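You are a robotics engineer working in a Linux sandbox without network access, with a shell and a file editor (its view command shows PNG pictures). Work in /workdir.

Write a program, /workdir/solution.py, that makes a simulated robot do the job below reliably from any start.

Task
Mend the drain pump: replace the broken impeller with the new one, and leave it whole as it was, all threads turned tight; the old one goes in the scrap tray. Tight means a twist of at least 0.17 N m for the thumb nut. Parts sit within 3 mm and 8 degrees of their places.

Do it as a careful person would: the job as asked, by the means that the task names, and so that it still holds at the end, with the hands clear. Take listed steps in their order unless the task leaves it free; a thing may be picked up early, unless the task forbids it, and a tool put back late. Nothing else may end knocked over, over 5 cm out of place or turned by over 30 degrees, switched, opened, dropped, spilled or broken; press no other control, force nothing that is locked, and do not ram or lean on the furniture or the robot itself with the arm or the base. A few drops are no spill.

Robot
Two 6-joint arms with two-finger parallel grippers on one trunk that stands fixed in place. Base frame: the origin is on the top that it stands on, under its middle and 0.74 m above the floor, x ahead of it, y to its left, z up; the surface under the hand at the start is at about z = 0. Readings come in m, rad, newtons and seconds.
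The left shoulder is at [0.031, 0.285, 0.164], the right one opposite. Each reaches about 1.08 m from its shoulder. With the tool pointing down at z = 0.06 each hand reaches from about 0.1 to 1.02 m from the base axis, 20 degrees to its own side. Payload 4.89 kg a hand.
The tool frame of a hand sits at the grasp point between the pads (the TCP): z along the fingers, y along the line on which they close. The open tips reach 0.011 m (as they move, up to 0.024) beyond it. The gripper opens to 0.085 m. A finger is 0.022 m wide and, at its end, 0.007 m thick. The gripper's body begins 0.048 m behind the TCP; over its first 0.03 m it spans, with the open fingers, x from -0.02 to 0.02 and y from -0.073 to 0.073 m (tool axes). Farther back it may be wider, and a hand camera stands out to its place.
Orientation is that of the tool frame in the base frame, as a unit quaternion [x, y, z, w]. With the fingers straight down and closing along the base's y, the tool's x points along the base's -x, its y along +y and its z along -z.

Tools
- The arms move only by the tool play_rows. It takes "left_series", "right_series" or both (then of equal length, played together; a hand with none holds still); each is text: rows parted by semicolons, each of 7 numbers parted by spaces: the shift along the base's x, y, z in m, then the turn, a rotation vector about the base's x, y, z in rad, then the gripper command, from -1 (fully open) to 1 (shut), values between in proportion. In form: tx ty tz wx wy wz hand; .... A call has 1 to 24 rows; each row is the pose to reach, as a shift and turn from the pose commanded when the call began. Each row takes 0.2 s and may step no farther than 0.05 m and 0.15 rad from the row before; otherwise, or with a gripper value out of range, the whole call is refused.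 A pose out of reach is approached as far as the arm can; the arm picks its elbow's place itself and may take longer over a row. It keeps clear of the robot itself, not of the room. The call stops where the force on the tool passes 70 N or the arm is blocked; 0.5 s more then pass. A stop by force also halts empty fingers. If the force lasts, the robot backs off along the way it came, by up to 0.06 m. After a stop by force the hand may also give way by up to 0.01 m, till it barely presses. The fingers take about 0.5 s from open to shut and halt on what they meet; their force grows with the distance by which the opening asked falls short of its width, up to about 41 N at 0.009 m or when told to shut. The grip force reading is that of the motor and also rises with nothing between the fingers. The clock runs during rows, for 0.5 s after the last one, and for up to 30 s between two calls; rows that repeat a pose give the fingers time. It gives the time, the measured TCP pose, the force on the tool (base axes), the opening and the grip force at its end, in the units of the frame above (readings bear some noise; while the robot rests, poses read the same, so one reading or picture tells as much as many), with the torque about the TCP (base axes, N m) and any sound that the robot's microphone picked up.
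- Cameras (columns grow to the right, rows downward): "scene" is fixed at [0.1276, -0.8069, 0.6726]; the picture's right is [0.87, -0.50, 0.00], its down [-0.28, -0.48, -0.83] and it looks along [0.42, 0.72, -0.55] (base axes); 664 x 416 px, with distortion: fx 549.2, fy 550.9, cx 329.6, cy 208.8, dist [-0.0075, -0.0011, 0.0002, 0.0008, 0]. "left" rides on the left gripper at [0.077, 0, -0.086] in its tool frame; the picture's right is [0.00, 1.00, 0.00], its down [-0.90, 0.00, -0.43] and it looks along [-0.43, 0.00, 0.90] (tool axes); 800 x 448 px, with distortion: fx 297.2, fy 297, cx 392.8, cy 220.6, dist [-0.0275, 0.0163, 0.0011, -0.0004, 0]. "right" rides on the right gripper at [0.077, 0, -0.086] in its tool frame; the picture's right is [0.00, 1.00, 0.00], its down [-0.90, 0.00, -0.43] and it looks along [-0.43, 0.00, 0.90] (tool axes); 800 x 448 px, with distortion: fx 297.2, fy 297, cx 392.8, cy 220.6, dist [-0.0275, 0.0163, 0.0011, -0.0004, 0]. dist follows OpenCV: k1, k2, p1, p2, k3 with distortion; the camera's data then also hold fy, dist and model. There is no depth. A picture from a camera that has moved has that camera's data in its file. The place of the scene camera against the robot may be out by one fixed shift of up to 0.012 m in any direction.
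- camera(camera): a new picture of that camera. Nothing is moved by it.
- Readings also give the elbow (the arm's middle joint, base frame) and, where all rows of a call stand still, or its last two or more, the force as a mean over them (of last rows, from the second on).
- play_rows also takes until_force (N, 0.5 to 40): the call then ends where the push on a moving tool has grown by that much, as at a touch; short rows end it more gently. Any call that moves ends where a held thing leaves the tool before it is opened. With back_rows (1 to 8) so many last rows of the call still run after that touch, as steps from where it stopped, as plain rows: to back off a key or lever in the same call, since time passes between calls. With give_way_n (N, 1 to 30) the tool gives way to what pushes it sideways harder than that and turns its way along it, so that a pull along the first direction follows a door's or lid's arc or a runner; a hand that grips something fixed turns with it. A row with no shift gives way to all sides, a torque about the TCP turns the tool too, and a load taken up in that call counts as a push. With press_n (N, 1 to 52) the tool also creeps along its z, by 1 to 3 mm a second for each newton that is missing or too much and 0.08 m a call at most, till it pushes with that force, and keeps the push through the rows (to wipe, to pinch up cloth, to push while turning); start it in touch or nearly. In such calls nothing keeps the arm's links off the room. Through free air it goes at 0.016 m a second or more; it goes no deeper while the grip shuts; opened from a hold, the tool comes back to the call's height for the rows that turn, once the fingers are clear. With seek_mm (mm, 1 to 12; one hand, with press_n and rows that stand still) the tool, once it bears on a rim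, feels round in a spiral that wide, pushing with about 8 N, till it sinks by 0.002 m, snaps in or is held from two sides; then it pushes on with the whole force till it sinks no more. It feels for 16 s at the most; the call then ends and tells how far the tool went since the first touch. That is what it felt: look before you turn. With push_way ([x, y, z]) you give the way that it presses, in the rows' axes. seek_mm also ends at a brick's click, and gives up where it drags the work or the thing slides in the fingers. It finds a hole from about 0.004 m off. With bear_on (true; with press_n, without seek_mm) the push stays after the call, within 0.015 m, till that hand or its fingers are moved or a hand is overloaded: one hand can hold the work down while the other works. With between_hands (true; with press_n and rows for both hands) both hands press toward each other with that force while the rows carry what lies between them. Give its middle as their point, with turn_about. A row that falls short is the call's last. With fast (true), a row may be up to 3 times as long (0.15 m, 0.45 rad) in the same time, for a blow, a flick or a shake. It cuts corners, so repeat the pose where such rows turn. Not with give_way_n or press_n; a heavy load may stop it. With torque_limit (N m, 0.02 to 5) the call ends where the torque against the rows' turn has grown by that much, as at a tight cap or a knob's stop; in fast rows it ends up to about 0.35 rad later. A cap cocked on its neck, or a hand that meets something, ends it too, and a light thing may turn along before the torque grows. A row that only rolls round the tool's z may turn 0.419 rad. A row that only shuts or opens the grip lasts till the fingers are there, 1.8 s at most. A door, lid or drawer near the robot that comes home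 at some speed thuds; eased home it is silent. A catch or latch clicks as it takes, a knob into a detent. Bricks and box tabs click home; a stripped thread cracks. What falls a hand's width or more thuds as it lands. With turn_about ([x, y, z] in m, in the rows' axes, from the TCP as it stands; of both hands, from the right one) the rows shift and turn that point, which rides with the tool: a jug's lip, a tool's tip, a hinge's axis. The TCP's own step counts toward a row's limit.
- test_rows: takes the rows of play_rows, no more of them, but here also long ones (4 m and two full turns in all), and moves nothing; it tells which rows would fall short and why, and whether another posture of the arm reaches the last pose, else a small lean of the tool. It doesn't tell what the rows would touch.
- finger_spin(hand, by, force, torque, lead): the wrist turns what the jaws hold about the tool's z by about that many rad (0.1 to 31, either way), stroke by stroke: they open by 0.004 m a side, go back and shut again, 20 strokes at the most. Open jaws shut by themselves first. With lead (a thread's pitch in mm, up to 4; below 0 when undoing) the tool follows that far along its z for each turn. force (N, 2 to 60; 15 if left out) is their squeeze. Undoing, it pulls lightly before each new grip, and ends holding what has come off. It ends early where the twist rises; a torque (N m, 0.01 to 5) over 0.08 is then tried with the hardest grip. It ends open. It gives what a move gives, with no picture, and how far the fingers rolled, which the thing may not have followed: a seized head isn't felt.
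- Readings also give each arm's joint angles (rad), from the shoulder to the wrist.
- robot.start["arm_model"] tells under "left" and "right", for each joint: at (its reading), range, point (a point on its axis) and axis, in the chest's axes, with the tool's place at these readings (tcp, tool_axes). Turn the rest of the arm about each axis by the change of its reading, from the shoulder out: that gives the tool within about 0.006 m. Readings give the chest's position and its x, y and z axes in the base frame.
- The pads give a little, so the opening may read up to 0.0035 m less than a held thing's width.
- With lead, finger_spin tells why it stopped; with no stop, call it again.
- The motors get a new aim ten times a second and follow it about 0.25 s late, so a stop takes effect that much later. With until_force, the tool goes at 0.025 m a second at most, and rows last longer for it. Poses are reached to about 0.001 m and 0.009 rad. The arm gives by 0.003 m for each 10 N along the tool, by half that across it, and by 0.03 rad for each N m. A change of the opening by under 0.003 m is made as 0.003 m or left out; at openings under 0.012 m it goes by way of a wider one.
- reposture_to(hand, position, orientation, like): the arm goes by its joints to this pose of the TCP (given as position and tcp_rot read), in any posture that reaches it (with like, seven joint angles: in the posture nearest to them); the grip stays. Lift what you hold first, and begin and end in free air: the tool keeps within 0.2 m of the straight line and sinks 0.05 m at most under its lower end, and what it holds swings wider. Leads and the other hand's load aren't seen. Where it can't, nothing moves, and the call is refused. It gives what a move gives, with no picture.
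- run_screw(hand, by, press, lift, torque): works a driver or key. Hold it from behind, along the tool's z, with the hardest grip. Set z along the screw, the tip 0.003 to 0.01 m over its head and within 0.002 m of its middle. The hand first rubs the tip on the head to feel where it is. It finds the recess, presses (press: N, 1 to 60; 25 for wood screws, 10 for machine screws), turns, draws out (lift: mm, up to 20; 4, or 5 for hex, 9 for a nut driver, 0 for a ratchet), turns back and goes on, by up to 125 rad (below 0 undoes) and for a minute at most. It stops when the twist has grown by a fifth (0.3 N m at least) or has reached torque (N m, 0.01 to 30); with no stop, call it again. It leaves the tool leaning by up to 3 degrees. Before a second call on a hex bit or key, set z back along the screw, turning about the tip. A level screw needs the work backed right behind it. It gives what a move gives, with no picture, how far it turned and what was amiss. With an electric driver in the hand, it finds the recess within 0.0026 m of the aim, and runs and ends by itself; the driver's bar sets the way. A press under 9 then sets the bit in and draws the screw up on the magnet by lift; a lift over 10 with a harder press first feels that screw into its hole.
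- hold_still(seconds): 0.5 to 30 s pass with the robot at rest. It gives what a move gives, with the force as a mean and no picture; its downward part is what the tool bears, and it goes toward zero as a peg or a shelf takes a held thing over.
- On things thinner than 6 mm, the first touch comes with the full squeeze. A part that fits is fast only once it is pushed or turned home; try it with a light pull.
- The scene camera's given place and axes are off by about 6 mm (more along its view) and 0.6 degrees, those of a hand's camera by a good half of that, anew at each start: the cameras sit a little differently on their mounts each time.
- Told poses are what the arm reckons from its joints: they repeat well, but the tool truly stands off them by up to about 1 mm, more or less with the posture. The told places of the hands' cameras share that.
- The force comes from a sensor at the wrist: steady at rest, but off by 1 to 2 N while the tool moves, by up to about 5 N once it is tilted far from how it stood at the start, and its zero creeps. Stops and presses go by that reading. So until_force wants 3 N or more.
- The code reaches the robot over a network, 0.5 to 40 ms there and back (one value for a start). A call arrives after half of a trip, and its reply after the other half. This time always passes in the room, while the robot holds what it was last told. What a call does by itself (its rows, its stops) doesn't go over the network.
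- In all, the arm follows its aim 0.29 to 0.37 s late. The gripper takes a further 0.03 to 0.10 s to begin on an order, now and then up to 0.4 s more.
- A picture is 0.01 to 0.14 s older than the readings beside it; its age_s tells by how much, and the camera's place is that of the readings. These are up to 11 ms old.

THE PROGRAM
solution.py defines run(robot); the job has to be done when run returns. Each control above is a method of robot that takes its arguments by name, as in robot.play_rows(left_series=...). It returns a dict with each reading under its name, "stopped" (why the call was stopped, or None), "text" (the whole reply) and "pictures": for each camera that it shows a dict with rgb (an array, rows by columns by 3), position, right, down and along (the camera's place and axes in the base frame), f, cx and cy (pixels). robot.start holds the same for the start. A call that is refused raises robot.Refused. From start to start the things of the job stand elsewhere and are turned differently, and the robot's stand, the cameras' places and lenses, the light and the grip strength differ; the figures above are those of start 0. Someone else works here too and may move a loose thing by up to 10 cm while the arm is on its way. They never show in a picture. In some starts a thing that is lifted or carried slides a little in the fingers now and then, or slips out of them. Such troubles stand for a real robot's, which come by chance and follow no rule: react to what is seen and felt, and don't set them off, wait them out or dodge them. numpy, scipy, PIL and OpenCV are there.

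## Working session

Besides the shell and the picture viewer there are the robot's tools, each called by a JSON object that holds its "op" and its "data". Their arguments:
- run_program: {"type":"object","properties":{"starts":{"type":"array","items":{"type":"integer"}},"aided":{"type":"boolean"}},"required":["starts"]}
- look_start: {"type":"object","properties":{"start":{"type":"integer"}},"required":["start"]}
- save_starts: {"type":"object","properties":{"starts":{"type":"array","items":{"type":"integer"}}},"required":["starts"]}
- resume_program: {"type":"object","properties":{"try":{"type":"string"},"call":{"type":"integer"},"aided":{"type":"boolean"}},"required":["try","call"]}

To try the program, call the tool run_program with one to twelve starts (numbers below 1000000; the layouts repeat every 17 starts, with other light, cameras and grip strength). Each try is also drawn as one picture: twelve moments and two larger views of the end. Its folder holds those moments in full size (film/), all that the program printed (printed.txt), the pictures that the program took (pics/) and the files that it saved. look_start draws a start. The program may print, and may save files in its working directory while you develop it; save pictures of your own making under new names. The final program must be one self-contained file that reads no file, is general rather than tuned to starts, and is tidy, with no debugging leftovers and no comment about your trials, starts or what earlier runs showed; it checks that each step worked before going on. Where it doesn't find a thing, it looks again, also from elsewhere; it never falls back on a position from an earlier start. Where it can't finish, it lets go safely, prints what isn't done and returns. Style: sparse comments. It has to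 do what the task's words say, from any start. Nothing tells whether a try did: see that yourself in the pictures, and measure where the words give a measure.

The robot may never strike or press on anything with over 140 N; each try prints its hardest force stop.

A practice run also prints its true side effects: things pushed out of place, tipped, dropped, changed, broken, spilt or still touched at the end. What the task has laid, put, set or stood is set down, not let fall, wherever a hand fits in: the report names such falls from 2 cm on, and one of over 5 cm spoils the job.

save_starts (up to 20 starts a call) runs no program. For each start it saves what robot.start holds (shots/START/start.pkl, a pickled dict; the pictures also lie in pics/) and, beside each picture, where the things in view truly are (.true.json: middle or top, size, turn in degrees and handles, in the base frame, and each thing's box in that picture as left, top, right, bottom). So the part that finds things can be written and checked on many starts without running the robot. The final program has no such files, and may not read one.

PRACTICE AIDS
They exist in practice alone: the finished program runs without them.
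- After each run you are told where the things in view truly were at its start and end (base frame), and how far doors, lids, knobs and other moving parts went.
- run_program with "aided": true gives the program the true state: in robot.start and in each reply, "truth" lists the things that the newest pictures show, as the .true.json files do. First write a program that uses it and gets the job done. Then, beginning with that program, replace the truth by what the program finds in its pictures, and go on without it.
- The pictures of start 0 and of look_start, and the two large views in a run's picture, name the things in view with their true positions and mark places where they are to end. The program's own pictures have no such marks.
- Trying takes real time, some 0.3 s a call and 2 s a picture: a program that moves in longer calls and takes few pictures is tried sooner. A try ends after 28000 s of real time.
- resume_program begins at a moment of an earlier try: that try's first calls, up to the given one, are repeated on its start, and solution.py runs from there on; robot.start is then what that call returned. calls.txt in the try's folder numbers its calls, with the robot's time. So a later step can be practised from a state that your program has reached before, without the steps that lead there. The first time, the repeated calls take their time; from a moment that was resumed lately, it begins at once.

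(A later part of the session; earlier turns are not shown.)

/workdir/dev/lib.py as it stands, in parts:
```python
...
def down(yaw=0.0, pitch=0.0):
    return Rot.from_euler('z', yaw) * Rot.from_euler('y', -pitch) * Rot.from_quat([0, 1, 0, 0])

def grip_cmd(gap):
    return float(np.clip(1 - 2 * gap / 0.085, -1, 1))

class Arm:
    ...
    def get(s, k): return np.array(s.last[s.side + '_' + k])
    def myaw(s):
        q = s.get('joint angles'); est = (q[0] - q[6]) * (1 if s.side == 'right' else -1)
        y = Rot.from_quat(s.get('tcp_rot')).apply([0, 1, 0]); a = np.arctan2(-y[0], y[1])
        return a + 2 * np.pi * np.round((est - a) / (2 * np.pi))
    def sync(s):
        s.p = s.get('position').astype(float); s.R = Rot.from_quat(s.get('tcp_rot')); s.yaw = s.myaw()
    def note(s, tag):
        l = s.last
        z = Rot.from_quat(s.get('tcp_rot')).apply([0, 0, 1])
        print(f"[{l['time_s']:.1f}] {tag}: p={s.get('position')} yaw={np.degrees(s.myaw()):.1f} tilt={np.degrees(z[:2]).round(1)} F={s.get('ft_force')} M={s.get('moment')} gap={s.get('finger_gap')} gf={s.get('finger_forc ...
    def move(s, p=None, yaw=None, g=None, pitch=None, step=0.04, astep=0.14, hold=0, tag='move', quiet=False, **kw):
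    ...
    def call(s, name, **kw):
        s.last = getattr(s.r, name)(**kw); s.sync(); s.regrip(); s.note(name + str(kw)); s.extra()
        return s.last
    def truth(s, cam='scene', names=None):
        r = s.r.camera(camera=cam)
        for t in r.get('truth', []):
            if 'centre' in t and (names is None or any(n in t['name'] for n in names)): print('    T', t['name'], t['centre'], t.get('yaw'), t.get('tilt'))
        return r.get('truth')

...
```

View /tmp/a.png

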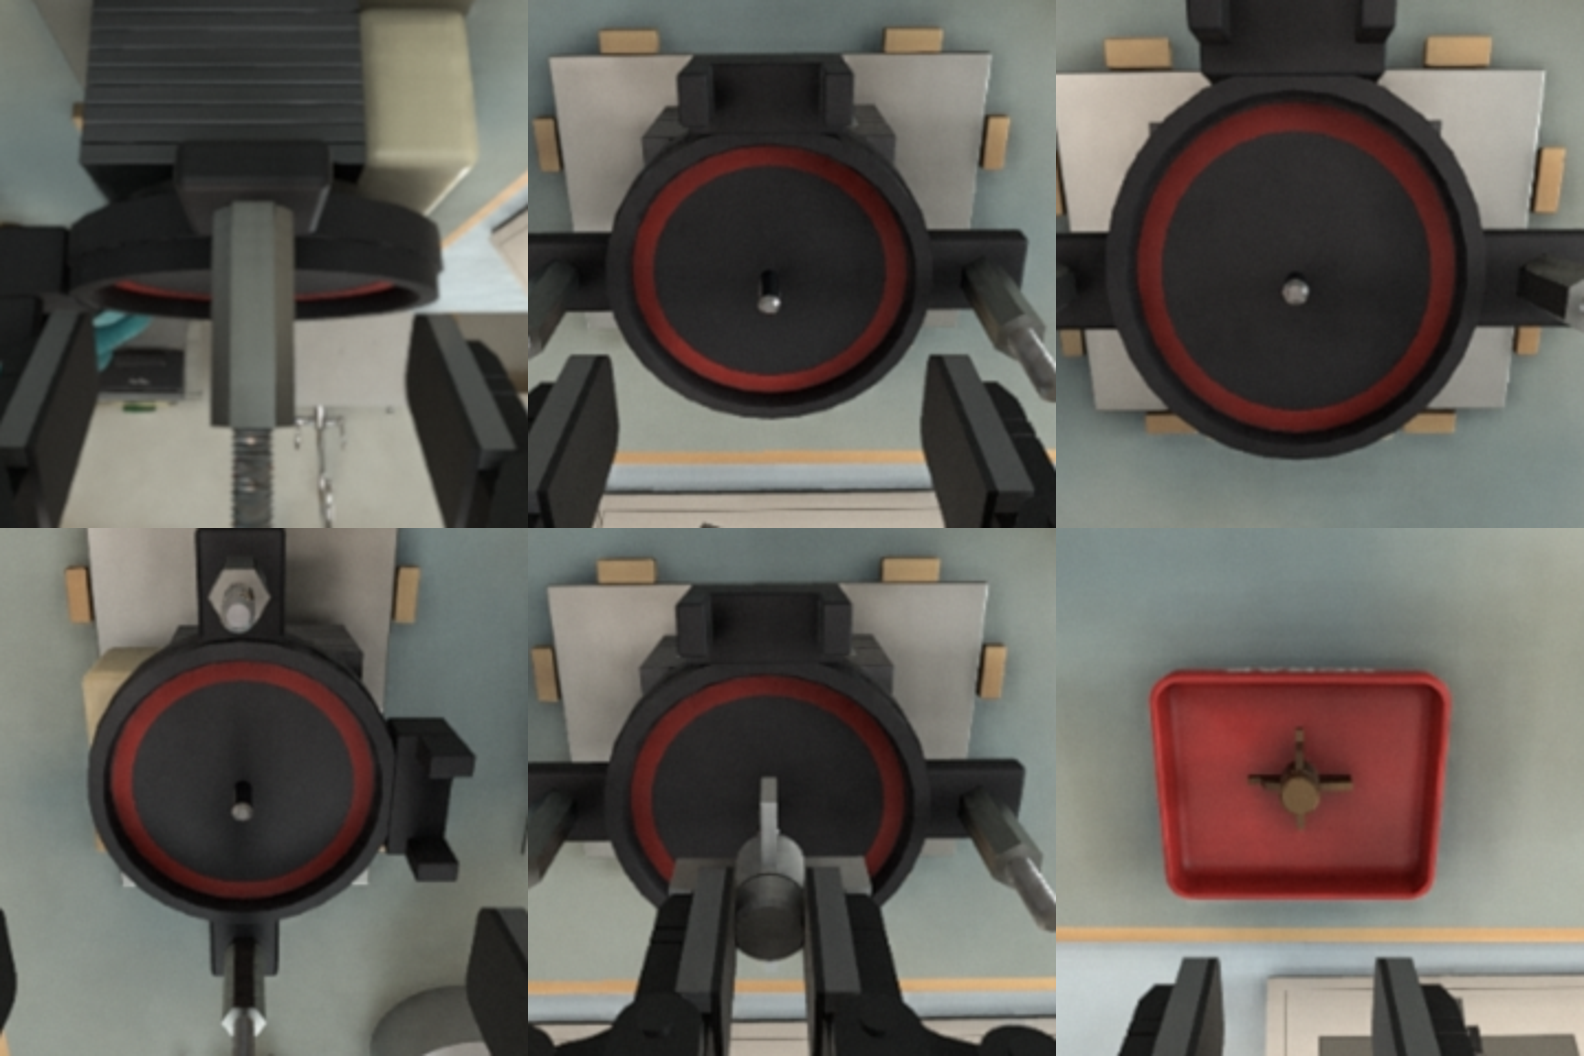

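```bash
cd /workdir && rm -f /tmp/a.png; cat > dev/e10.py <<'EOF'
def stroke(A, ang, back=True, lim=None):
    y0 = A.yaw; z = A.p[2] - ang / (2 * np.pi) * 0.001
    if lim: A.move([A.p[0], A.p[1], z], y0 - ang, astep=0.14, torque_limit=lim, tag='turn')
    else: A.move([A.p[0], A.p[1], z], y0 - ang, astep=0.14, tag='turn')
    if back:
        A.move(g=grip_cmd(0.034), hold=1, quiet=True); A.move(yaw=y0, quiet=True); A.move(g=1, hold=2, tag='  shut')

def run(robot):
    A = Arm(robot, 'right')
    A.move(A.p + [0, 0, -0.001])
    for i in range(2): stroke(A, np.pi * 2 / 3)
    A.truth('right', ['nut', 'motor', 'plate'])
    A.move(A.p + [0, 0, 0.003], step=0.001, hold=1, tag='tug'); A.truth('right', ['nut', 'motor', 'plate'])
    A.move(A.p + [0, 0, -0.003], step=0.001, hold=1, tag='tug')
    r = A.call('finger_spin', hand='right', by=9 * np.pi, lead=1.0, torque=0.05)
    done = r['fingers rolled']
    r = A.call('finger_spin', hand='right', by=9 * np.pi - done, lead=1.0, torque=0.05)
    A.truth('right', ['nut', 'motor', 'plate'])
    A.move(A.p + [0, 0, 0.04])
    A.move([0.261, -0.26, 0.2], 0, g=grip_cmd(0.04))
    A.move([0.261, -0.26, 0.08])
    A.move([0.261, -0.26, 0.0365], step=0.01); A.move(g=1, hold=4)
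    A.move([0.261, -0.26, 0.18]); A.move([0.394, -0.014, 0.18], np.pi/2); A.move([0.394, -0.014, 0.158])
    A.move([0.394, -0.014, 0.135], step=0.002, until_force=4); A.truth('right', ['nut', 'motor'])
    for i in range(22):
        stroke(A, np.pi * 2 / 3, lim=0.12)
        if i > 13: A.truth('right', ['nut', 'plate'])
        if abs(A.get('moment')[2]) > 0.1 or A.r_stop: break
EOF
sed -i 's/^    if back:/    A.r_stop = A.last["stopped"]\n    if back and not A.r_stop:/' dev/e10.py
cat dev/lib.py dev/e10.py > solution.py
```

```text
(no output)
```

{"op": "resume_program", "data": {"try": "010_start0", "call": 250, "aided": true}}

```text
start 0: the program ran to its end; ended at 957 s after 104 calls; force stops 0; side effects: drain pump nut0 is still touched; picture: runs/012_start0/film.png
truly, at the start (base frame, m): pump housing middle [0.376, -0.07, 0.104], turned -90.0 degrees; clamp plate middle [0.394, -0.07, 0.111], turned -90.0 degrees; new impeller middle [0.389, 0.116, 0.022], turned -21.0 degrees; thumb nut middle [0.394, -0.014, 0.117], turned -90.0 degrees; thumb nut middle [0.394, -0.126, 0.117], turned -90.0 degrees; scrap tray top [0.434, -0.29, 0.013], turned -90.0 degrees; pump leaflet middle [0.631, -0.095, 0.133], turned -89.0 degrees; pump motor middle [0.391, -0.07, 0.066], turned -90.0 degrees; pump board middle [0.364, -0.07, 0.009], turned -90.0 degrees; scrap tray middle [0.434, -0.29, 0.022], turned -90.0 degrees
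truly, at the end (base frame, m): pump housing middle [0.377, -0.069, 0.104], turned -91.0 degrees; clamp plate middle [0.395, -0.07, 0.112], turned -90.0 degrees; thumb nut middle [0.395, -0.014, 0.117], turned 120.0 degrees; thumb nut middle [0.394, -0.126, 0.118], turned -147.0 degrees; broken impeller middle [0.433, -0.29, 0.026], turned -180.0 degrees; scrap tray top [0.434, -0.29, 0.013], turned -90.0 degrees; pump motor middle [0.391, -0.07, 0.066], turned -90.0 degrees; pump board middle [0.364, -0.07, 0.009], turned -90.0 degrees; pump leaflet middle [0.631, -0.095, 0.133], turned -89.0 degrees; scrap tray middle [0.434, -0.29, 0.022], turned -90.0 degrees
 gap=0.0248 gf=40.7
    >> [('stopped', None)]
[916.0]   shut: p=[ 0.394  -0.0145  0.1393] yaw=90.2 tilt=[0.1 0.2] F=[-0.7  0.   0.5] M=[ 0.   -0.06 -0.01] gap=0.0248 gf=40.7
[919.6] turn: p=[ 0.3935 -0.0134  0.139 ] yaw=-30.1 tilt=[ 0.1 -0.3] F=[-1.6  3.4  1.3] M=[-0.19  0.12  0.01] gap=0.0248 gf=40.6
    >> [('stopped', None)]
[925.7]   shut: p=[ 0.3941 -0.0141  0.1383] yaw=90.5 tilt=[-0.3  0.2] F=[-1.   0.3  1.3] M=[ 0.01  0.02 -0.02] gap=0.0248 gf=40.8
    T clamp plate [0.394, -0.07, 0.112] -90.0 0
    T thumb nut [0.394, -0.014, 0.118] 176.0 0
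    T thumb nut [0.394, -0.126, 0.118] -146.0 0
[929.3] turn: p=[ 0.3938 -0.0138  0.138 ] yaw=-29.7 tilt=[0.1 0.1] F=[0.7 0.1 0.6] M=[0.01 0.11 0.  ] gap=0.0248 gf=41.6
    >> [('stopped', None)]
[935.4]   shut: p=[ 0.394  -0.0141  0.1384] yaw=90.2 tilt=[-0.   0.2] F=[-0.2  0.7  0.9] M=[-0.11  0.    0.  ] gap=0.0248 gf=40.6
    T clamp plate [0.394, -0.07, 0.112] -90.0 0
    T thumb nut [0.394, -0.014, 0.118] 56.0 0
    T thumb nut [0.394, -0.126, 0.118] -146.0 0
[939.1] turn: p=[ 0.3938 -0.0138  0.1381] yaw=-29.9 tilt=[ 0.1 -0. ] F=[-0.1  0.1  0.5] M=[ 0.01 -0.01  0.  ] gap=0.0248 gf=40.9
    >> [('stopped', None)]
[945.2]   shut: p=[ 0.3939 -0.0141  0.1378] yaw=90.1 tilt=[-0.2 -0.3] F=[-0.2 -0.1  0.8] M=[ 0.01 -0.06  0.  ] gap=0.0248 gf=40.5
    T clamp plate [0.394, -0.07, 0.112] -90.0 0
    T thumb nut [0.394, -0.014, 0.117] -64.0 0
    T thumb nut [0.394, -0.126, 0.118] -146.0 0
[948.8] turn: p=[ 0.3938 -0.0139  0.1375] yaw=-30.1 tilt=[-0.3  0.3] F=[-3.4  2.   0.8] M=[-0.07 -0.01  0.01] gap=0.0248 gf=40.8
    >> [('stopped', None)]
[954.9]   shut: p=[ 0.3944 -0.014   0.1377] yaw=90.2 tilt=[0.1 0.1] F=[-0.8  1.5  0.2] M=[-0.07  0.09  0.01] gap=0.0248 gf=40.8
    T clamp plate [0.395, -0.07, 0.112] -90.0 0
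    T thumb nut [0.395, -0.014, 0.117] 176.0 0
    T thumb nut [0.394, -0.126, 0.118] -147.0 0
[957.2] turn: p=[ 0.3941 -0.0138  0.1376] yaw=34.2 tilt=[ 0.1 -0.1] F=[-0.6  0.9  1.2] M=[-0.13 -0.06 -0.12] gap=0.0248 gf=40.7 STOP stopped in row 9 (right hand): the torque grew by the amount asked; the commanded pose is 
    >> [('stopped', 'stopped in row 9 (right hand): the torque grew by the amount asked; the commanded pose is now the measured one'), ('stopped in row 9 (right hand)', 'the torque grew by the amount asked; the commanded pose is now the measured one')]
    T clamp plate [0.395, -0.07, 0.112] -90.0 1
    T thumb nut [0.395, -0.014, 0.117] 120.0 0
    T thumb nut [0.394, -0.126, 0.118] -147.0 0
```

```bash
cd /workdir/runs/012_start0; grep -v ">> \[('stopped', None)\]" printed.txt | cut -c1-190 | head -50; tail -2 calls.txt
```

```text
[615.1] move: p=[ 0.394  -0.126   0.1425] yaw=-0.1 tilt=[ 0.2 -0. ] F=[-0.4 -0.1  3.3] M=[-0.07  0.08 -0.01] gap=0.0248 gf=41.2
[618.7] turn: p=[ 0.3939 -0.1261  0.1422] yaw=-120.1 tilt=[ 0.1 -0.1] F=[-0.9  0.5  3.6] M=[-0.13 -0.01  0.01] gap=0.0248 gf=40.9
[625.0]   shut: p=[ 0.3937 -0.126   0.141 ] yaw=0.2 tilt=[-0.   0.1] F=[-0.5 -0.6  1. ] M=[-0.16  0.04  0.03] gap=0.0248 gf=40.8
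[628.6] turn: p=[ 0.394  -0.1258  0.1407] yaw=-120.3 tilt=[ 0.1 -0.1] F=[0.2 0.4 1.3] M=[-0.08  0.02  0.02] gap=0.0248 gf=40.9
[635.0]   shut: p=[ 0.3939 -0.1259  0.1412] yaw=0.1 tilt=[-0.2 -0.2] F=[-0.4 -2.1  0.8] M=[-0.09  0.02  0.02] gap=0.0248 gf=40.7
    T clamp plate [0.394, -0.071, 0.112] -90.0 0
    T thumb nut [0.261, -0.26, 0.017] 89.0 0
    T thumb nut [0.394, -0.126, 0.122] 32.0 0
    T pump motor [0.391, -0.07, 0.066] -90.0 0
[636.5] tug: p=[ 0.3937 -0.1258  0.1417] yaw=0.1 tilt=[-0.2 -0.5] F=[ 0.1  2.  -6.8] M=[-0.21  0.05  0.01] gap=0.0248 gf=40.8
    T clamp plate [0.394, -0.071, 0.112] -90.0 0
    T thumb nut [0.261, -0.26, 0.017] 89.0 0
    T thumb nut [0.394, -0.126, 0.123] 32.0 0
    T pump motor [0.391, -0.07, 0.066] -90.0 0
[637.9] tug: p=[ 0.3938 -0.1263  0.1412] yaw=0.1 tilt=[-0.2 -0.2] F=[ 0.  -1.5  0.8] M=[-0.1   0.09 -0.01] gap=0.0248 gf=41.0
[707.7] finger_spin{'hand': 'right', 'by': 28.274333882308138, 'lead': 1.0, 'torque': 0.05}: p=[ 0.3935 -0.1266  0.1393] yaw=-129.8 tilt=[-0.   0.1] F=[-0.5  0.   0. ] M=[ 0.   -0.06 -0.01] 
    >> [('stopped', None), ('fingers rolled', 17.977), ('strokes', 7)]
[761.8] finger_spin{'hand': 'right', 'by': 10.297333882308138, 'lead': 1.0, 'torque': 0.05}: p=[ 0.3934 -0.1266  0.1384] yaw=0.3 tilt=[-0.2  0.2] F=[0.5 0.4 0.7] M=[-0.05  0.09  0.  ] gap=0.
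    >> [('stopped', None), ('fingers rolled', 10.297), ('strokes', 5)]
    T clamp plate [0.394, -0.071, 0.112] -90.0 0
    T thumb nut [0.261, -0.26, 0.017] 89.0 0
    T thumb nut [0.394, -0.127, 0.118] -146.0 0
    T pump motor [0.391, -0.071, 0.066] -90.0 0
[762.6] move: p=[ 0.3933 -0.1267  0.1785] yaw=0.3 tilt=[0.2 0. ] F=[-0.1 -0.5  0.4] M=[ 0.08  0.   -0.02] gap=0.0374 gf=0.0
[764.3] move: p=[ 0.2611 -0.2609  0.2001] yaw=-0.2 tilt=[ 0.3 -0. ] F=[0.2 0.8 0.6] M=[-0.11  0.05 -0.01] gap=0.0407 gf=0.0
[765.5] move: p=[ 0.2603 -0.2608  0.0802] yaw=-0.2 tilt=[-0.1 -0.2] F=[-0.1  0.7  1.6] M=[-0.09  0.01 -0.01] gap=0.0407 gf=0.1
[767.1] move: p=[ 0.2608 -0.2602  0.0371] yaw=-0.2 tilt=[ 0.1 -0.2] F=[0.4 0.  0.7] M=[ 0.    0.07 -0.01] gap=0.0407 gf=0.1
[769.0] move: p=[ 0.2608 -0.2602  0.0371] yaw=-0.2 tilt=[ 0.1 -0.2] F=[0.2 0.3 1. ] M=[-0.05  0.06 -0.01] gap=0.0248 gf=40.9
[770.4] move: p=[ 0.2605 -0.2602  0.1802] yaw=-0.2 tilt=[ 0.1 -0.2] F=[ 0.3 -0.6 -0.7] M=[ 0.09  0.06 -0.02] gap=0.0248 gf=40.7
[773.4] move: p=[ 0.3937 -0.0139  0.1798] yaw=90.1 tilt=[ 0.2 -0.1] F=[-0.4  0.2  0.1] M=[-0.02 -0.04 -0.02] gap=0.0248 gf=41.1
[774.3] move: p=[ 0.3938 -0.0144  0.1584] yaw=90.0 tilt=[ 0.2 -0.1] F=[0.2 0.5 0.9] M=[-0.06  0.03 -0.01] gap=0.0248 gf=40.5
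[776.7] move: p=[ 0.3933 -0.0144  0.1431] yaw=90.0 tilt=[ 0.1 -0.1] F=[0.  0.7 0.8] M=[-0.05  0.08  0.  ] gap=0.0248 gf=40.8 STOP stopped in row 10 (right hand): the force on the tool change
    >> [('stopped', "stopped in row 10 (right hand): the force on the tool changed by as much as was asked; the commanded pose now lies on the row's line, as far along as the tool got"), ('s
    T thumb nut [0.394, -0.014, 0.123] 179.0 0
    T thumb nut [0.394, -0.126, 0.118] -146.0 0
    T pump motor [0.391, -0.07, 0.066] -90.0 0
[780.4] turn: p=[ 0.3936 -0.014   0.1427] yaw=-30.4 tilt=[-0.1 -0.1] F=[-2.3  1.6  0.5] M=[0.   0.12 0.02] gap=0.0248 gf=41.1
[787.6]   shut: p=[ 0.3942 -0.0145  0.1426] yaw=90.0 tilt=[-0.2  0.4] F=[-1.3  0.5  0.4] M=[-0.05  0.03  0.  ] gap=0.0248 gf=40.5
[791.2] turn: p=[ 0.3942 -0.0139  0.1422] yaw=-29.8 tilt=[0.4 0. ] F=[-0.5  1.1  0.8] M=[-0.1  -0.08  0.01] gap=0.0248 gf=40.9
[798.2]   shut: p=[ 0.3939 -0.0142  0.1428] yaw=90.0 tilt=[-0.1 -0.2] F=[-0.1  0.4  0. ] M=[-0.02 -0.03 -0.02] gap=0.0248 gf=40.8
[801.8] turn: p=[ 0.3939 -0.0136  0.1424] yaw=-30.3 tilt=[-0.2  0.2] F=[-2.1  2.7  0.9] M=[-0.1   0.09  0.01] gap=0.0248 gf=40.8
[807.9]   shut: p=[ 0.3942 -0.014   0.1419] yaw=90.5 tilt=[0.2 0.2] F=[-2.3  0.5  0.9] M=[-0.02 -0.06 -0.01] gap=0.0248 gf=40.3
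[811.5] turn: p=[ 0.3939 -0.0138  0.1416] yaw=-30.0 tilt=[ 0.1 -0.3] F=[2.2 3.4 0.9] M=[0.   0.07 0.01] gap=0.0248 gf=40.8
[818.0]   shut: p=[ 0.3941 -0.0139  0.1418] yaw=90.3 tilt=[-0.2 -0. ] F=[2.1 3.9 0.6] M=[-0.11  0.08  0.  ] gap=0.0248 gf=41.2
[821.7] turn: p=[ 0.3941 -0.0141  0.1415] yaw=-29.7 tilt=[0.1 0.1] F=[-0.2  0.3  0.8] M=[-0.04 -0.03  0.01] gap=0.0248 gf=41.0
[827.8]   shut: p=[ 0.3939 -0.0142  0.1419] yaw=90.0 tilt=[0.  0.2] F=[0.2 0.3 0.7] M=[-0.02 -0.01  0.  ] gap=0.0248 gf=40.9
[831.4] turn: p=[ 0.3938 -0.0139  0.1415] yaw=-29.9 tilt=[ 0.1 -0. ] F=[0.1 0.2 0.5] M=[0.01 0.01 0.01] gap=0.0248 gf=40.6
[837.5]   shut: p=[ 0.3938 -0.0139  0.1413] yaw=90.1 tilt=[ 0.2 -0.2] F=[0.4 0.4 1.1] M=[-0.04 -0.06 -0.01] gap=0.0248 gf=40.7
[841.1] turn: p=[ 0.394  -0.0139  0.1411] yaw=-30.1 tilt=[-0.3 -0.1] F=[0.7 0.4 0.3] M=[-0.04  0.1   0.02] gap=0.0248 gf=41.1
[847.2]   shut: p=[ 0.3939 -0.014   0.1413] yaw=90.2 tilt=[-0.2 -0.2] F=[-0.4  1.   0.1] M=[-0.11 -0.06  0.  ] gap=0.0248 gf=40.5
353 957.2 s play_rows
354 957.2 s camera
```

```bash
cd /workdir && cat > dev/e11.py <<'EOF'
def rows(A, poses, **kw):
    txt = []
    for p, yaw, g in poses:
        w = np.array([0, 0, yaw - A.yaw])
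        txt.append(' '.join(f'{v:.5f}' for v in [*(p - A.p), *w, g]))
    A.last = A.r.play_rows(right_series=';'.join(txt), **kw)
    if A.last['stopped']: A.sync()
    else: A.p, A.yaw, A.g = poses[-1]; A.R = down(A.yaw)

def turn(A, ang, rate=0.41, **kw):
    n = int(np.ceil(abs(ang) / rate))
    rows(A, [(A.p - [0, 0, ang * k / n / 2 / np.pi * 0.001], A.yaw - ang * k / n, 1.0) for k in range(1, n + 1)], **kw)
    A.note('turn')

def regrip(A, yaw):
    n = int(np.ceil(abs(yaw - A.yaw) / 0.41)); o = grip_cmd(0.034)
    rows(A, [(A.p, A.yaw, o)] * 2 + [(A.p, A.yaw + (yaw - A.yaw) * k / n, o) for k in range(1, n + 1)] + [(A.p, yaw, o)] * 2 + [(A.p, yaw, 1.0)])
    A.note('  regrip')

def creep(A, goal, n=20, d=0.03):
    for i in range(n):
        rows(A, [(A.p, A.yaw - d, 1.0)] * 2)
        print('   creep', round(np.degrees(A.yaw), 1), round(np.degrees(A.myaw()), 1), A.get('moment'), A.get('ft_force'), A.last['stopped'], [k for k in A.last if 'sound' in k or 'hear' in k])
        if A.get('moment')[2] > goal: break

def run(robot):
    A = Arm(robot, 'right')
    A.move([0.394, -0.126, A.p[2] - 0.0005], 0)
    turn(A, np.pi * 2 / 3); tot = np.pi * 2 / 3
    for i in range(6):
        regrip(A, np.pi); turn(A, np.pi * 5 / 3, torque_limit=0.15); tot += np.pi * 5 / 3
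    regrip(A, np.pi / 2); turn(A, np.pi, rate=0.2, torque_limit=0.08)
    A.truth('right', ['nut', 'motor', 'plate'])
    A.move(g=grip_cmd(0.036), hold=1)
    A.move(A.p + [0, 0, 0.04])
    A.move([0.261, -0.26, 0.2], 0, g=grip_cmd(0.04))
    A.move([0.261, -0.26, 0.0365]); A.move(g=1, hold=4)
    A.move([0.261, -0.26, 0.18]); A.move([0.394, -0.014, 0.18], 0); A.move([0.394, -0.014, 0.158])
    A.move([0.394, -0.014, 0.135], step=0.002, until_force=4); A.truth('right', ['nut', 'motor'])
    A.move([0.394, -0.014, A.p[2] - 0.0005], 0)
    turn(A, np.pi * 2 / 3)
    for i in range(6):
        regrip(A, np.pi); turn(A, np.pi * 5 / 3, torque_limit=0.15)
    regrip(A, np.pi); turn(A, np.pi, rate=0.2, torque_limit=0.08)
    A.truth('right', ['nut', 'motor', 'plate'])
    for i in range(4):
        turn(A, 0.9, rate=0.04, torque_limit=0.05)
        if A.last['stopped']: break
    A.truth('right', ['nut', 'motor', 'plate'])
    creep(A, 0.3, 30)
    A.truth('right', ['nut', 'motor', 'plate'])
    A.move(g=grip_cmd(0.036), hold=1)
    z = A.p[2]
    A.move([0.394, -0.014, 0.175]); A.move([0.394, -0.126, 0.175], np.pi / 2); A.move([0.394, -0.126, z]); A.move(g=1, hold=1)
    creep(A, 1.2, 45)
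    A.truth('right', ['nut', 'motor', 'plate'])
    print(A.last['text'].split('chest axes')[1])
EOF
cat dev/lib.py dev/e11.py > solution.py
```

```text
(no output)
```

{"op": "resume_program", "data": {"try": "010_start0", "call": 250, "aided": true}}

```text
start 0: the program ran to its end; ended at 850 s after 130 calls; force stops 0; side effects: drain pump nut1 is still touched; picture: runs/013_start0/film.png
truly, at the start (base frame, m): pump housing middle [0.376, -0.07, 0.104], turned -90.0 degrees; clamp plate middle [0.394, -0.07, 0.111], turned -90.0 degrees; new impeller middle [0.389, 0.116, 0.022], turned -21.0 degrees; thumb nut middle [0.394, -0.014, 0.117], turned -90.0 degrees; thumb nut middle [0.394, -0.126, 0.117], turned -90.0 degrees; scrap tray top [0.434, -0.29, 0.013], turned -90.0 degrees; pump leaflet middle [0.631, -0.095, 0.133], turned -89.0 degrees; pump motor middle [0.391, -0.07, 0.066], turned -90.0 degrees; pump board middle [0.364, -0.07, 0.009], turned -90.0 degrees; scrap tray middle [0.434, -0.29, 0.022], turned -90.0 degrees
truly, at the end (base frame, m): pump housing middle [0.376, -0.07, 0.104], turned -91.0 degrees; clamp plate middle [0.393, -0.071, 0.111], turned -91.0 degrees; thumb nut middle [0.395, -0.014, 0.117], turned 9.0 degrees; thumb nut middle [0.394, -0.126, 0.117], turned -102.0 degrees; broken impeller middle [0.433, -0.29, 0.026], turned -180.0 degrees; scrap tray top [0.434, -0.29, 0.013], turned -90.0 degrees; pump motor middle [0.391, -0.07, 0.066], turned -91.0 degrees; pump board middle [0.364, -0.07, 0.009], turned -90.0 degrees; scrap tray middle [0.434, -0.29, 0.022], turned -90.0 degrees; pump leaflet middle [0.631, -0.095, 0.133], turned -89.0 degrees
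 0.5  0.5] None []
   creep 72.8 73.3 [-0.06  0.    0.03] [0.  0.5 0.8] None []
   creep 71.1 71.2 [-0.04 -0.01  0.04] [0.  0.3 0.4] None []
   creep 69.4 69.6 [-0.15 -0.15  0.04] [0.1 0.5 0.6] None []
   creep 67.7 67.8 [-0.04 -0.06  0.04] [-0.5  0.3  0.8] None []
   creep 65.9 66.5 [-0.06  0.01  0.03] [0.2 0.6 0.6] None []
   creep 64.2 64.4 [-0.17 -0.2   0.04] [-0.8  0.3  1.1] None []
   creep 62.5 62.9 [-0.06  0.02  0.03] [-0.1  0.4  0.9] None []
   creep 60.8 61.0 [-0.19 -0.17  0.06] [-0.3  0.4  1.1] None []
   creep 59.1 59.6 [-0.04  0.03  0.04] [0.1 0.2 1.1] None []
   creep 57.3 57.6 [-0.08  0.01  0.04] [-0.1  0.5  0.7] None []
   creep 55.6 55.9 [-0.08  0.    0.05] [-0.1  0.4  0.7] None []
   creep 53.9 54.0 [-0.1   0.    0.05] [-0.2  0.8  0.4] None []
   creep 52.2 52.6 [-0.06  0.04  0.04] [0.2 0.4 0.8] None []
   creep 50.5 50.7 [-0.19 -0.27  0.05] [-0.8  0.7  0.5] None []
   creep 48.7 49.3 [-0.08 -0.01  0.05] [-0.2  0.7  1.3] None []
   creep 47.0 47.3 [-0.03  0.    0.06] [0.  0.3 0.4] None []
   creep 45.3 45.6 [-0.01  0.01  0.06] [0.2 0.  0.7] None []
   creep 43.6 43.9 [-0.02  0.07  0.07] [0.5 0.1 1.2] None []
   creep 41.9 42.3 [0.   0.07 0.07] [0.5 0.  1.2] None []
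   creep 40.2 40.2 [-0.19 -0.21  0.06] [-0.6  0.7  1. ] None []
   creep 38.4 39.0 [ 0.01 -0.07  0.07] [-0.6 -0.1  0.6] None []
   creep 36.7 36.9 [ 0.   -0.05  0.06] [-0.5 -0.1  0.9] None []
   creep 35.0 35.4 [-0.2  -0.15  0.06] [-0.2  0.9  0.6] None []
   creep 33.3 33.7 [-0.06  0.13  0.08] [0.8 0.4 0.6] None []
   creep 31.6 31.8 [-0.08  0.03  0.07] [0.2 0.7 0.4] None []
   creep 29.8 30.3 [-0.04  0.03  0.07] [0.1 0.2 1.3] None []
   creep 28.1 28.4 [-0.02  0.04  0.09] [0.1 0.1 1. ] None []
   creep 26.4 26.6 [-0.07  0.03  0.08] [0.1 0.4 0.9] None []
   creep 24.7 25.0 [-0.03  0.    0.08] [0.2 0.2 1.1] None []
   creep 23.0 23.2 [-0.06  0.05  0.1 ] [0.4 0.4 1.2] None []
   creep 21.2 21.4 [-0.04 -0.02  0.09] [-0.3  0.2  0.7] None []
   creep 19.5 19.9 [ 0.   -0.02  0.09] [-0.3 -0.2  0.8] None []
   creep 17.8 18.1 [-0.01  0.01  0.1 ] [0.2 0.1 0.8] None []
   creep 16.1 16.3 [-0.08  0.01  0.08] [0.2 0.6 0.6] None []
   creep 14.4 14.7 [-0.02  0.02  0.09] [0.2 0.1 0.2] None []
   creep 12.7 13.0 [-0.12  0.12  0.1 ] [0.6 0.7 0.9] None []
    T clamp plate [0.393, -0.071, 0.111] -91.0 0
    T thumb nut [0.395, -0.014, 0.117] 9.0 0
    T thumb nut [0.394, -0.126, 0.117] -102.0 0
    T pump motor [0.391, -0.07, 0.066] -91.0 0
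: [[1.0, 0.0, 0.0], [0.0, 1.0, 0.0], [0.0, 0.0, 1.0]]
```

```bash
cd /workdir/runs/013_start0; grep -v ">> " printed.txt | cut -c1-150 | sed 's/gap=.*gf=[0-9.]*//' | awk 'NR<=8 || NR>13' | head -100; tail -2 calls.txt
```

```text
[615.1] move: p=[ 0.394  -0.126   0.1425] yaw=-0.1 tilt=[ 0.2 -0. ] F=[0.3 0.3 0.7] M=[-0.06  0.06 -0.01] 
[616.9] turn: p=[ 0.3939 -0.1261  0.1422] yaw=-119.7 tilt=[0. 0.] F=[0.  0.2 0.8] M=[-0.04  0.02  0.03] 
[621.8]   regrip: p=[ 0.3938 -0.126   0.1421] yaw=180.2 tilt=[0.1 0. ] F=[-0.6 -0.2  1. ] M=[-0.14  0.03  0.  ] 
[625.0] turn: p=[ 0.3938 -0.1263  0.1413] yaw=-119.7 tilt=[0.  0.2] F=[0.2 0.6 1.1] M=[-0.11  0.03  0.02] 
[629.9]   regrip: p=[ 0.3938 -0.1263  0.1413] yaw=180.1 tilt=[0.1 0.1] F=[-0.6 -0.8  1.5] M=[-0.08 -0.02  0.01] 
[633.1] turn: p=[ 0.3938 -0.1262  0.1405] yaw=-120.0 tilt=[-0.   0.3] F=[0.2 0.6 0.9] M=[-0.1  -0.01  0.02] 
[637.7]   regrip: p=[ 0.394  -0.1262  0.1406] yaw=180.2 tilt=[ 0.1 -0.3] F=[-0.8 -0.7  1.3] M=[-0.13 -0.05 -0.01] 
[641.0] turn: p=[ 0.3939 -0.1258  0.1397] yaw=-119.7 tilt=[0.3 0. ] F=[0.4 0.  0.6] M=[ 0.   -0.07  0.01] 
[665.3] turn: p=[ 0.3941 -0.1257  0.1365] yaw=-120.0 tilt=[0.2 0.4] F=[0.  0.  0.3] M=[-0.07 -0.05  0.02] 
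[669.3]   regrip: p=[ 0.3937 -0.126   0.137 ] yaw=90.2 tilt=[-0.3 -0.3] F=[-1.6  0.5  1. ] M=[-0.12  0.    0.  ] 
[673.2] turn: p=[ 0.3935 -0.1264  0.1366] yaw=-90.1 tilt=[0.2 0.3] F=[0.  0.4 0.6] M=[-0.09  0.04  0.01] 
    T clamp plate [0.394, -0.07, 0.112] -90.0 0
    T thumb nut [0.261, -0.26, 0.017] 89.0 0
    T thumb nut [0.394, -0.126, 0.117] -27.0 0
    T pump motor [0.391, -0.07, 0.066] -90.0 0
[674.4] move: p=[ 0.394  -0.1255  0.1365] yaw=-90.1 tilt=[0.2 0.3] F=[0.4 1.1 0.8] M=[-0.17  0.07  0.  ] 
[675.2] move: p=[ 0.3937 -0.1262  0.1765] yaw=-90.1 tilt=[0.2 0.4] F=[-0.3  1.1 -0.1] M=[-0.16 -0.03 -0.02] 
[678.3] move: p=[ 0.2607 -0.2594  0.1998] yaw=0.1 tilt=[-0.2  0.1] F=[0.4 0.5 0.7] M=[-0.08  0.08 -0.01] 
[679.9] move: p=[ 0.2614 -0.26    0.0372] yaw=0.0 tilt=[-0.5  0. ] F=[-0.2  0.9  1. ] M=[-0.13 -0.02  0.  ] 
[681.8] move: p=[ 0.2613 -0.2603  0.037 ] yaw=0.0 tilt=[-0.3  0. ] F=[-0.4  0.2  0.9] M=[-0.04 -0.05 -0.02] 
[683.2] move: p=[ 0.2608 -0.2602  0.1804] yaw=0.0 tilt=[-0.5  0. ] F=[ 0.6  0.9 -0.5] M=[-0.13  0.09 -0.02] 
[685.4] move: p=[ 0.3941 -0.0139  0.1795] yaw=0.0 tilt=[-0.3  0. ] F=[-0.5  0.  -0.2] M=[-0.01 -0.06 -0.01] 
[686.2] move: p=[ 0.394  -0.0139  0.1582] yaw=0.0 tilt=[-0.3  0. ] F=[-0.1  1.1  1.1] M=[-0.16  0.01  0.  ] 
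[688.7] move: p=[ 0.3938 -0.014   0.1428] yaw=0.0 tilt=[-0.3  0. ] F=[0.5 0.3 1. ] M=[-0.03  0.06  0.  ]  STOP stopped in row 10 (ri
    T thumb nut [0.394, -0.014, 0.123] 89.0 0
    T thumb nut [0.394, -0.126, 0.117] -27.0 0
    T pump motor [0.391, -0.07, 0.066] -90.0 0
[689.6] move: p=[ 0.3936 -0.014   0.1428] yaw=0.0 tilt=[0.1 0. ] F=[ 1.1  0.7 -0.1] M=[-0.06  0.08 -0.01] 
[691.4] turn: p=[ 0.3935 -0.0141  0.1424] yaw=-119.9 tilt=[-0.  -0.2] F=[-0.4  1.1  0.8] M=[-0.16 -0.01  0.02] 
[696.4]   regrip: p=[ 0.3941 -0.0139  0.142 ] yaw=180.3 tilt=[-0.3 -0.2] F=[0.4 0.7 1.4] M=[-0.09  0.07 -0.02] 
[699.6] turn: p=[ 0.3937 -0.0139  0.1412] yaw=-120.0 tilt=[-0.2 -0.4] F=[-0.4  0.7  0.9] M=[-0.11 -0.01  0.02] 
[704.4]   regrip: p=[ 0.3941 -0.0138  0.141 ] yaw=180.0 tilt=[-0.2 -0.1] F=[-0.2  1.2  0.2] M=[-0.15 -0.03 -0.03] 
[707.6] turn: p=[ 0.3946 -0.013   0.1405] yaw=-120.0 tilt=[0.1 0.1] F=[1.3 2.4 0. ] M=[ 0.01 -0.04  0.02] 
[712.5]   regrip: p=[ 0.3941 -0.0135  0.1405] yaw=179.9 tilt=[-0.3 -0.1] F=[0.3 1.7 0.7] M=[-0.07  0.04  0.01] 
[715.7] turn: p=[ 0.3942 -0.0138  0.1394] yaw=-120.2 tilt=[-0.1 -0.5] F=[-0.2  0.6  0.5] M=[-0.07  0.04  0.01] 
[720.5]   regrip: p=[ 0.3941 -0.0136  0.1393] yaw=179.9 tilt=[-0.2 -0.2] F=[-0.3  1.4  0.8] M=[-0.09 -0.03  0.01] 
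[723.8] turn: p=[ 0.3941 -0.0137  0.1385] yaw=-119.7 tilt=[ 0.1 -0.4] F=[-0.2  0.5  0.3] M=[-0.03  0.    0.02] 
[728.6]   regrip: p=[ 0.394  -0.0135  0.1384] yaw=180.0 tilt=[-0.3 -0.2] F=[0.1 0.8 0.3] M=[0.01 0.   0.  ] 
[731.8] turn: p=[ 0.3941 -0.0137  0.1375] yaw=-120.0 tilt=[ 0.  -0.3] F=[-0.5  0.9  0.6] M=[-0.1  -0.01  0.01] 
[736.7]   regrip: p=[ 0.3941 -0.0136  0.1375] yaw=180.1 tilt=[-0.5 -0. ] F=[0.9 1.  0.5] M=[-0.07  0.08 -0.03] 
[739.9] turn: p=[ 0.3939 -0.0138  0.1368] yaw=-120.0 tilt=[-0.1 -0.2] F=[-0.1  0.4  0.6] M=[-0.04 -0.02  0.02] 
[744.7]   regrip: p=[ 0.394  -0.0137  0.1373] yaw=180.3 tilt=[-0.1 -0. ] F=[0.4 0.2 0.8] M=[0.01 0.02 0.  ] 
[748.6] turn: p=[ 0.3938 -0.0137  0.1368] yaw=0.1 tilt=[ 0.1 -0.1] F=[0.3 0.6 1.2] M=[-0.08  0.06  0.02] 
    T clamp plate [0.394, -0.07, 0.112] -90.0 0
    T thumb nut [0.394, -0.014, 0.117] 149.0 0
    T thumb nut [0.394, -0.126, 0.117] -27.0 0
    T pump motor [0.391, -0.07, 0.066] -90.0 0
[753.8] turn: p=[ 0.3942 -0.0135  0.1369] yaw=-51.3 tilt=[ 0.1 -0.2] F=[0.2 0.3 0.8] M=[-0.04  0.04  0.01] 
[760.4] turn: p=[ 0.3942 -0.0135  0.1368] yaw=-89.2 tilt=[-0.1 -0.2] F=[0.4 0.4 0.5] M=[-0.05  0.07 -0.06]  STOP stopped in row 18 (
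    T clamp plate [0.394, -0.07, 0.111] -90.0 0
    T thumb nut [0.394, -0.014, 0.117] 59.0 0
    T thumb nut [0.394, -0.126, 0.117] -27.0 0
    T pump motor [0.391, -0.07, 0.066] -90.0 0
   creep -90.9 -90.6 [-0.07  0.04  0.02] [0.3 0.4 0.6] None []
   creep -92.6 -92.3 [-0.04  0.02  0.02] [0.1 0.3 0.5] None []
   creep -94.3 -93.8 [-0.05  0.06  0.03] [0.6 0.5 0.7] None []
   creep -96.1 -95.9 [-0.03  0.01  0.04] [0.1 0.1 0.7] None []
   creep -97.8 -97.3 [0.   0.09 0.05] [0.8 0.1 0.5] None []
   creep -99.5 -99.2 [-0.08  0.04  0.05] [0.2 0.7 1.2] None []
   creep -101.2 -100.7 [-0.02  0.01  0.05] [0.  0.2 0.6] None []
   creep -102.9 -102.7 [-0.03  0.07  0.05] [0.3 0.3 0.8] None []
   creep -104.7 -104.1 [-0.04  0.08  0.04] [0.4 0.3 0.6] None []
   creep -106.4 -106.3 [0.03 0.08 0.04] [ 0.4 -0.2  0. ] None []
   creep -108.1 -107.8 [-0.01  0.05  0.05] [0.2 0.  0.7] None []
   creep -109.8 -109.4 [-0.04 -0.02  0.05] [-0.2  0.3  0.9] None []
   creep -111.5 -111.3 [-0.03  0.08  0.04] [0.4 0.3 0.6] None []
   creep -113.3 -112.8 [-0.08  0.05  0.05] [0.2 0.5 0.8] None []
   creep -115.0 -114.5 [-0.09 -0.02  0.05] [-0.2  0.7  0.3] None []
   creep -116.7 -116.2 [-0.09 -0.05  0.07] [-0.4  0.7  0.4] None []
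   creep -118.4 -118.0 [-0.09 -0.03  0.06] [-0.2  0.7  0.2] None []
   creep -120.1 -119.8 [-0.11 -0.02  0.07] [-0.1  0.7  1.1] None []
   creep -121.8 -121.4 [-0.11 -0.01  0.06] [-0.3  0.7  0.7] None []
   creep -123.6 -123.4 [ 0.01 -0.05  0.06] [-0.2  0.   0.5] None []
   creep -125.3 -124.8 [ 0.03 -0.06  0.06] [-0.8 -0.3  0.8] None []
   creep -127.0 -126.8 [-0.01 -0.04  0.04] [-0.3 -0.1  0.7] None []
   creep -128.7 -128.2 [-0.03  0.09  0.05] [ 0.3 -0.1  1.2] None []
   creep -130.4 -129.9 [-0.07  0.02  0.06] [0.1 0.5 0.9] None []
   creep -132.2 -131.8 [0.03 0.   0.07] [-0.2 -0.5  0.7] None []
   creep -133.9 -133.7 [-0.07  0.1   0.06] [0.5 0.3 0.5] None []
   creep -135.6 -135.1 [-0.04  0.06  0.06] [0.3 0.4 0.8] None []
   creep -137.3 -137.2 [0.05 0.   0.06] [ 0.  -0.3  0.8] None []
   creep -139.0 -138.5 [-0.09  0.04  0.06] [0.1 0.5 0.8] None []
   creep -140.8 -139.7 [-0.23 -0.11  0.05] [-1.5  6.4  0. ] None []
    T clamp plate [0.394, -0.071, 0.111] -90.0 0
    T thumb nut [0.395, -0.014, 0.117] 9.0 0
    T thumb nut [0.394, -0.126, 0.117] -28.0 0
    T pump motor [0.391, -0.07, 0.066] -91.0 0
[793.0] move: p=[ 0.3948 -0.0139  0.1365] yaw=-139.8 tilt=[-0.4  0.1] F=[0.  0.8 0.5] M=[-0.1   0.02 -0.02] 
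[794.0] move: p=[ 0.395  -0.0157  0.1747] yaw=-139.8 tilt=[-0.4  0.1] F=[ 0.   0.3 -0.1] M=[-0.04  0.02 -0.03] 
[801.1] move: p=[ 0.3936 -0.126   0.1746] yaw=90.3 tilt=[0.2 0.4] F=[0.4 1.1 0.3] M=[-0.15  0.07 -0.01] 
[801.9] move: p=[ 0.3936 -0.1257  0.1366] yaw=90.1 tilt=[0.2 0.3] F=[-0.1  0.8  0.3] M=[-0.11  0.01 -0.02] 
[803.1] move: p=[ 0.3936 -0.1258  0.1369] yaw=90.2 tilt=[0.2 0.4] F=[0.2 0.1 1. ] M=[-0.07 -0.01 -0.03] 
   creep 88.3 88.7 [ 0.04 -0.09  0.03] [0.  0.4 0.9] None []
   creep 86.6 87.0 [-0.07 -0.01  0.01] [-0.1  0.6  0.6] None []
   creep 84.8 84.9 [-0.03  0.02  0.02] [0.  0.2 1.2] None []
   creep 83.1 83.5 [-0.01 -0.08  0.03] [-0.5  0.   1.1] None []
   creep 81.4 81.8 [ 0.01 -0.03  0.02] [0. 0. 1.] None []
   creep 79.7 79.7 [ 0.02 -0.01  0.03] [-0.1  0.   0.9] None []
   creep 78.0 78.2 [-0.01 -0.06  0.02] [-0.4  0.3  0.7] None []
   creep 76.2 76.5 [ 0.04 -0.12  0.02] [-0.3  0.6  0.5] None []
379 849.6 s play_rows
380 849.6 s camera
```

```bash
cd /workdir && sed -n '1,/^def run/p' dev/e11.py | head -n -1 > dev/e12.py; cat >> dev/e12.py <<'EOF'
def run(robot):
    L, A = Arm(robot, 'left'), Arm(robot, 'right')
    strip = A.p[0] < 0.57
    L.move([L.p[0], L.p[1], 0.40]); L.move([0.40, 0.50, 0.35])
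    A.move([A.p[0], A.p[1], 0.38], 0)
    A.move([0.394, -0.126, 0.22], np.pi if strip else -np.pi * 2 / 3, g=grip_cmd(0.036))
    A.move([0.394, -0.126, 0.1365]); A.move(g=1, hold=1)
    if strip:
        for i in range(50):
            rows(A, [(A.p, A.yaw - (0.02 if i < 5 else 0.1), 1.0)] * 2)
            print('   creep', round(np.degrees(A.myaw()), 1), A.get('moment')[2], A.get('ft_force'), A.get('finger_gap'), A.last['text'].split('chest axes')[1][56:].replace('\n', '|'))
            if i % 8 == 7: A.truth('right', ['nut', 'motor'])
    else:
        for i in range(8):
            rows(A, [(A.p, A.yaw + 0.02, 1.0)] * 2); print('   back', round(np.degrees(A.myaw()), 1), A.get('moment')[2])
        turn(A, -(np.pi - A.yaw), rate=0.25)
        for i in range(7):
            A.truth('right', ['nut', 'motor'])
            regrip(A, -np.pi * 2 / 3); turn(A, -np.pi * 5 / 3)
        A.truth('right', ['nut', 'motor'])
        A.move(A.p + [0, 0, 0.012], step=0.002, until_force=5); A.truth('right', ['nut', 'motor'])
EOF
cat dev/lib.py dev/e12.py > solution.py
```

```text
(no output)
```

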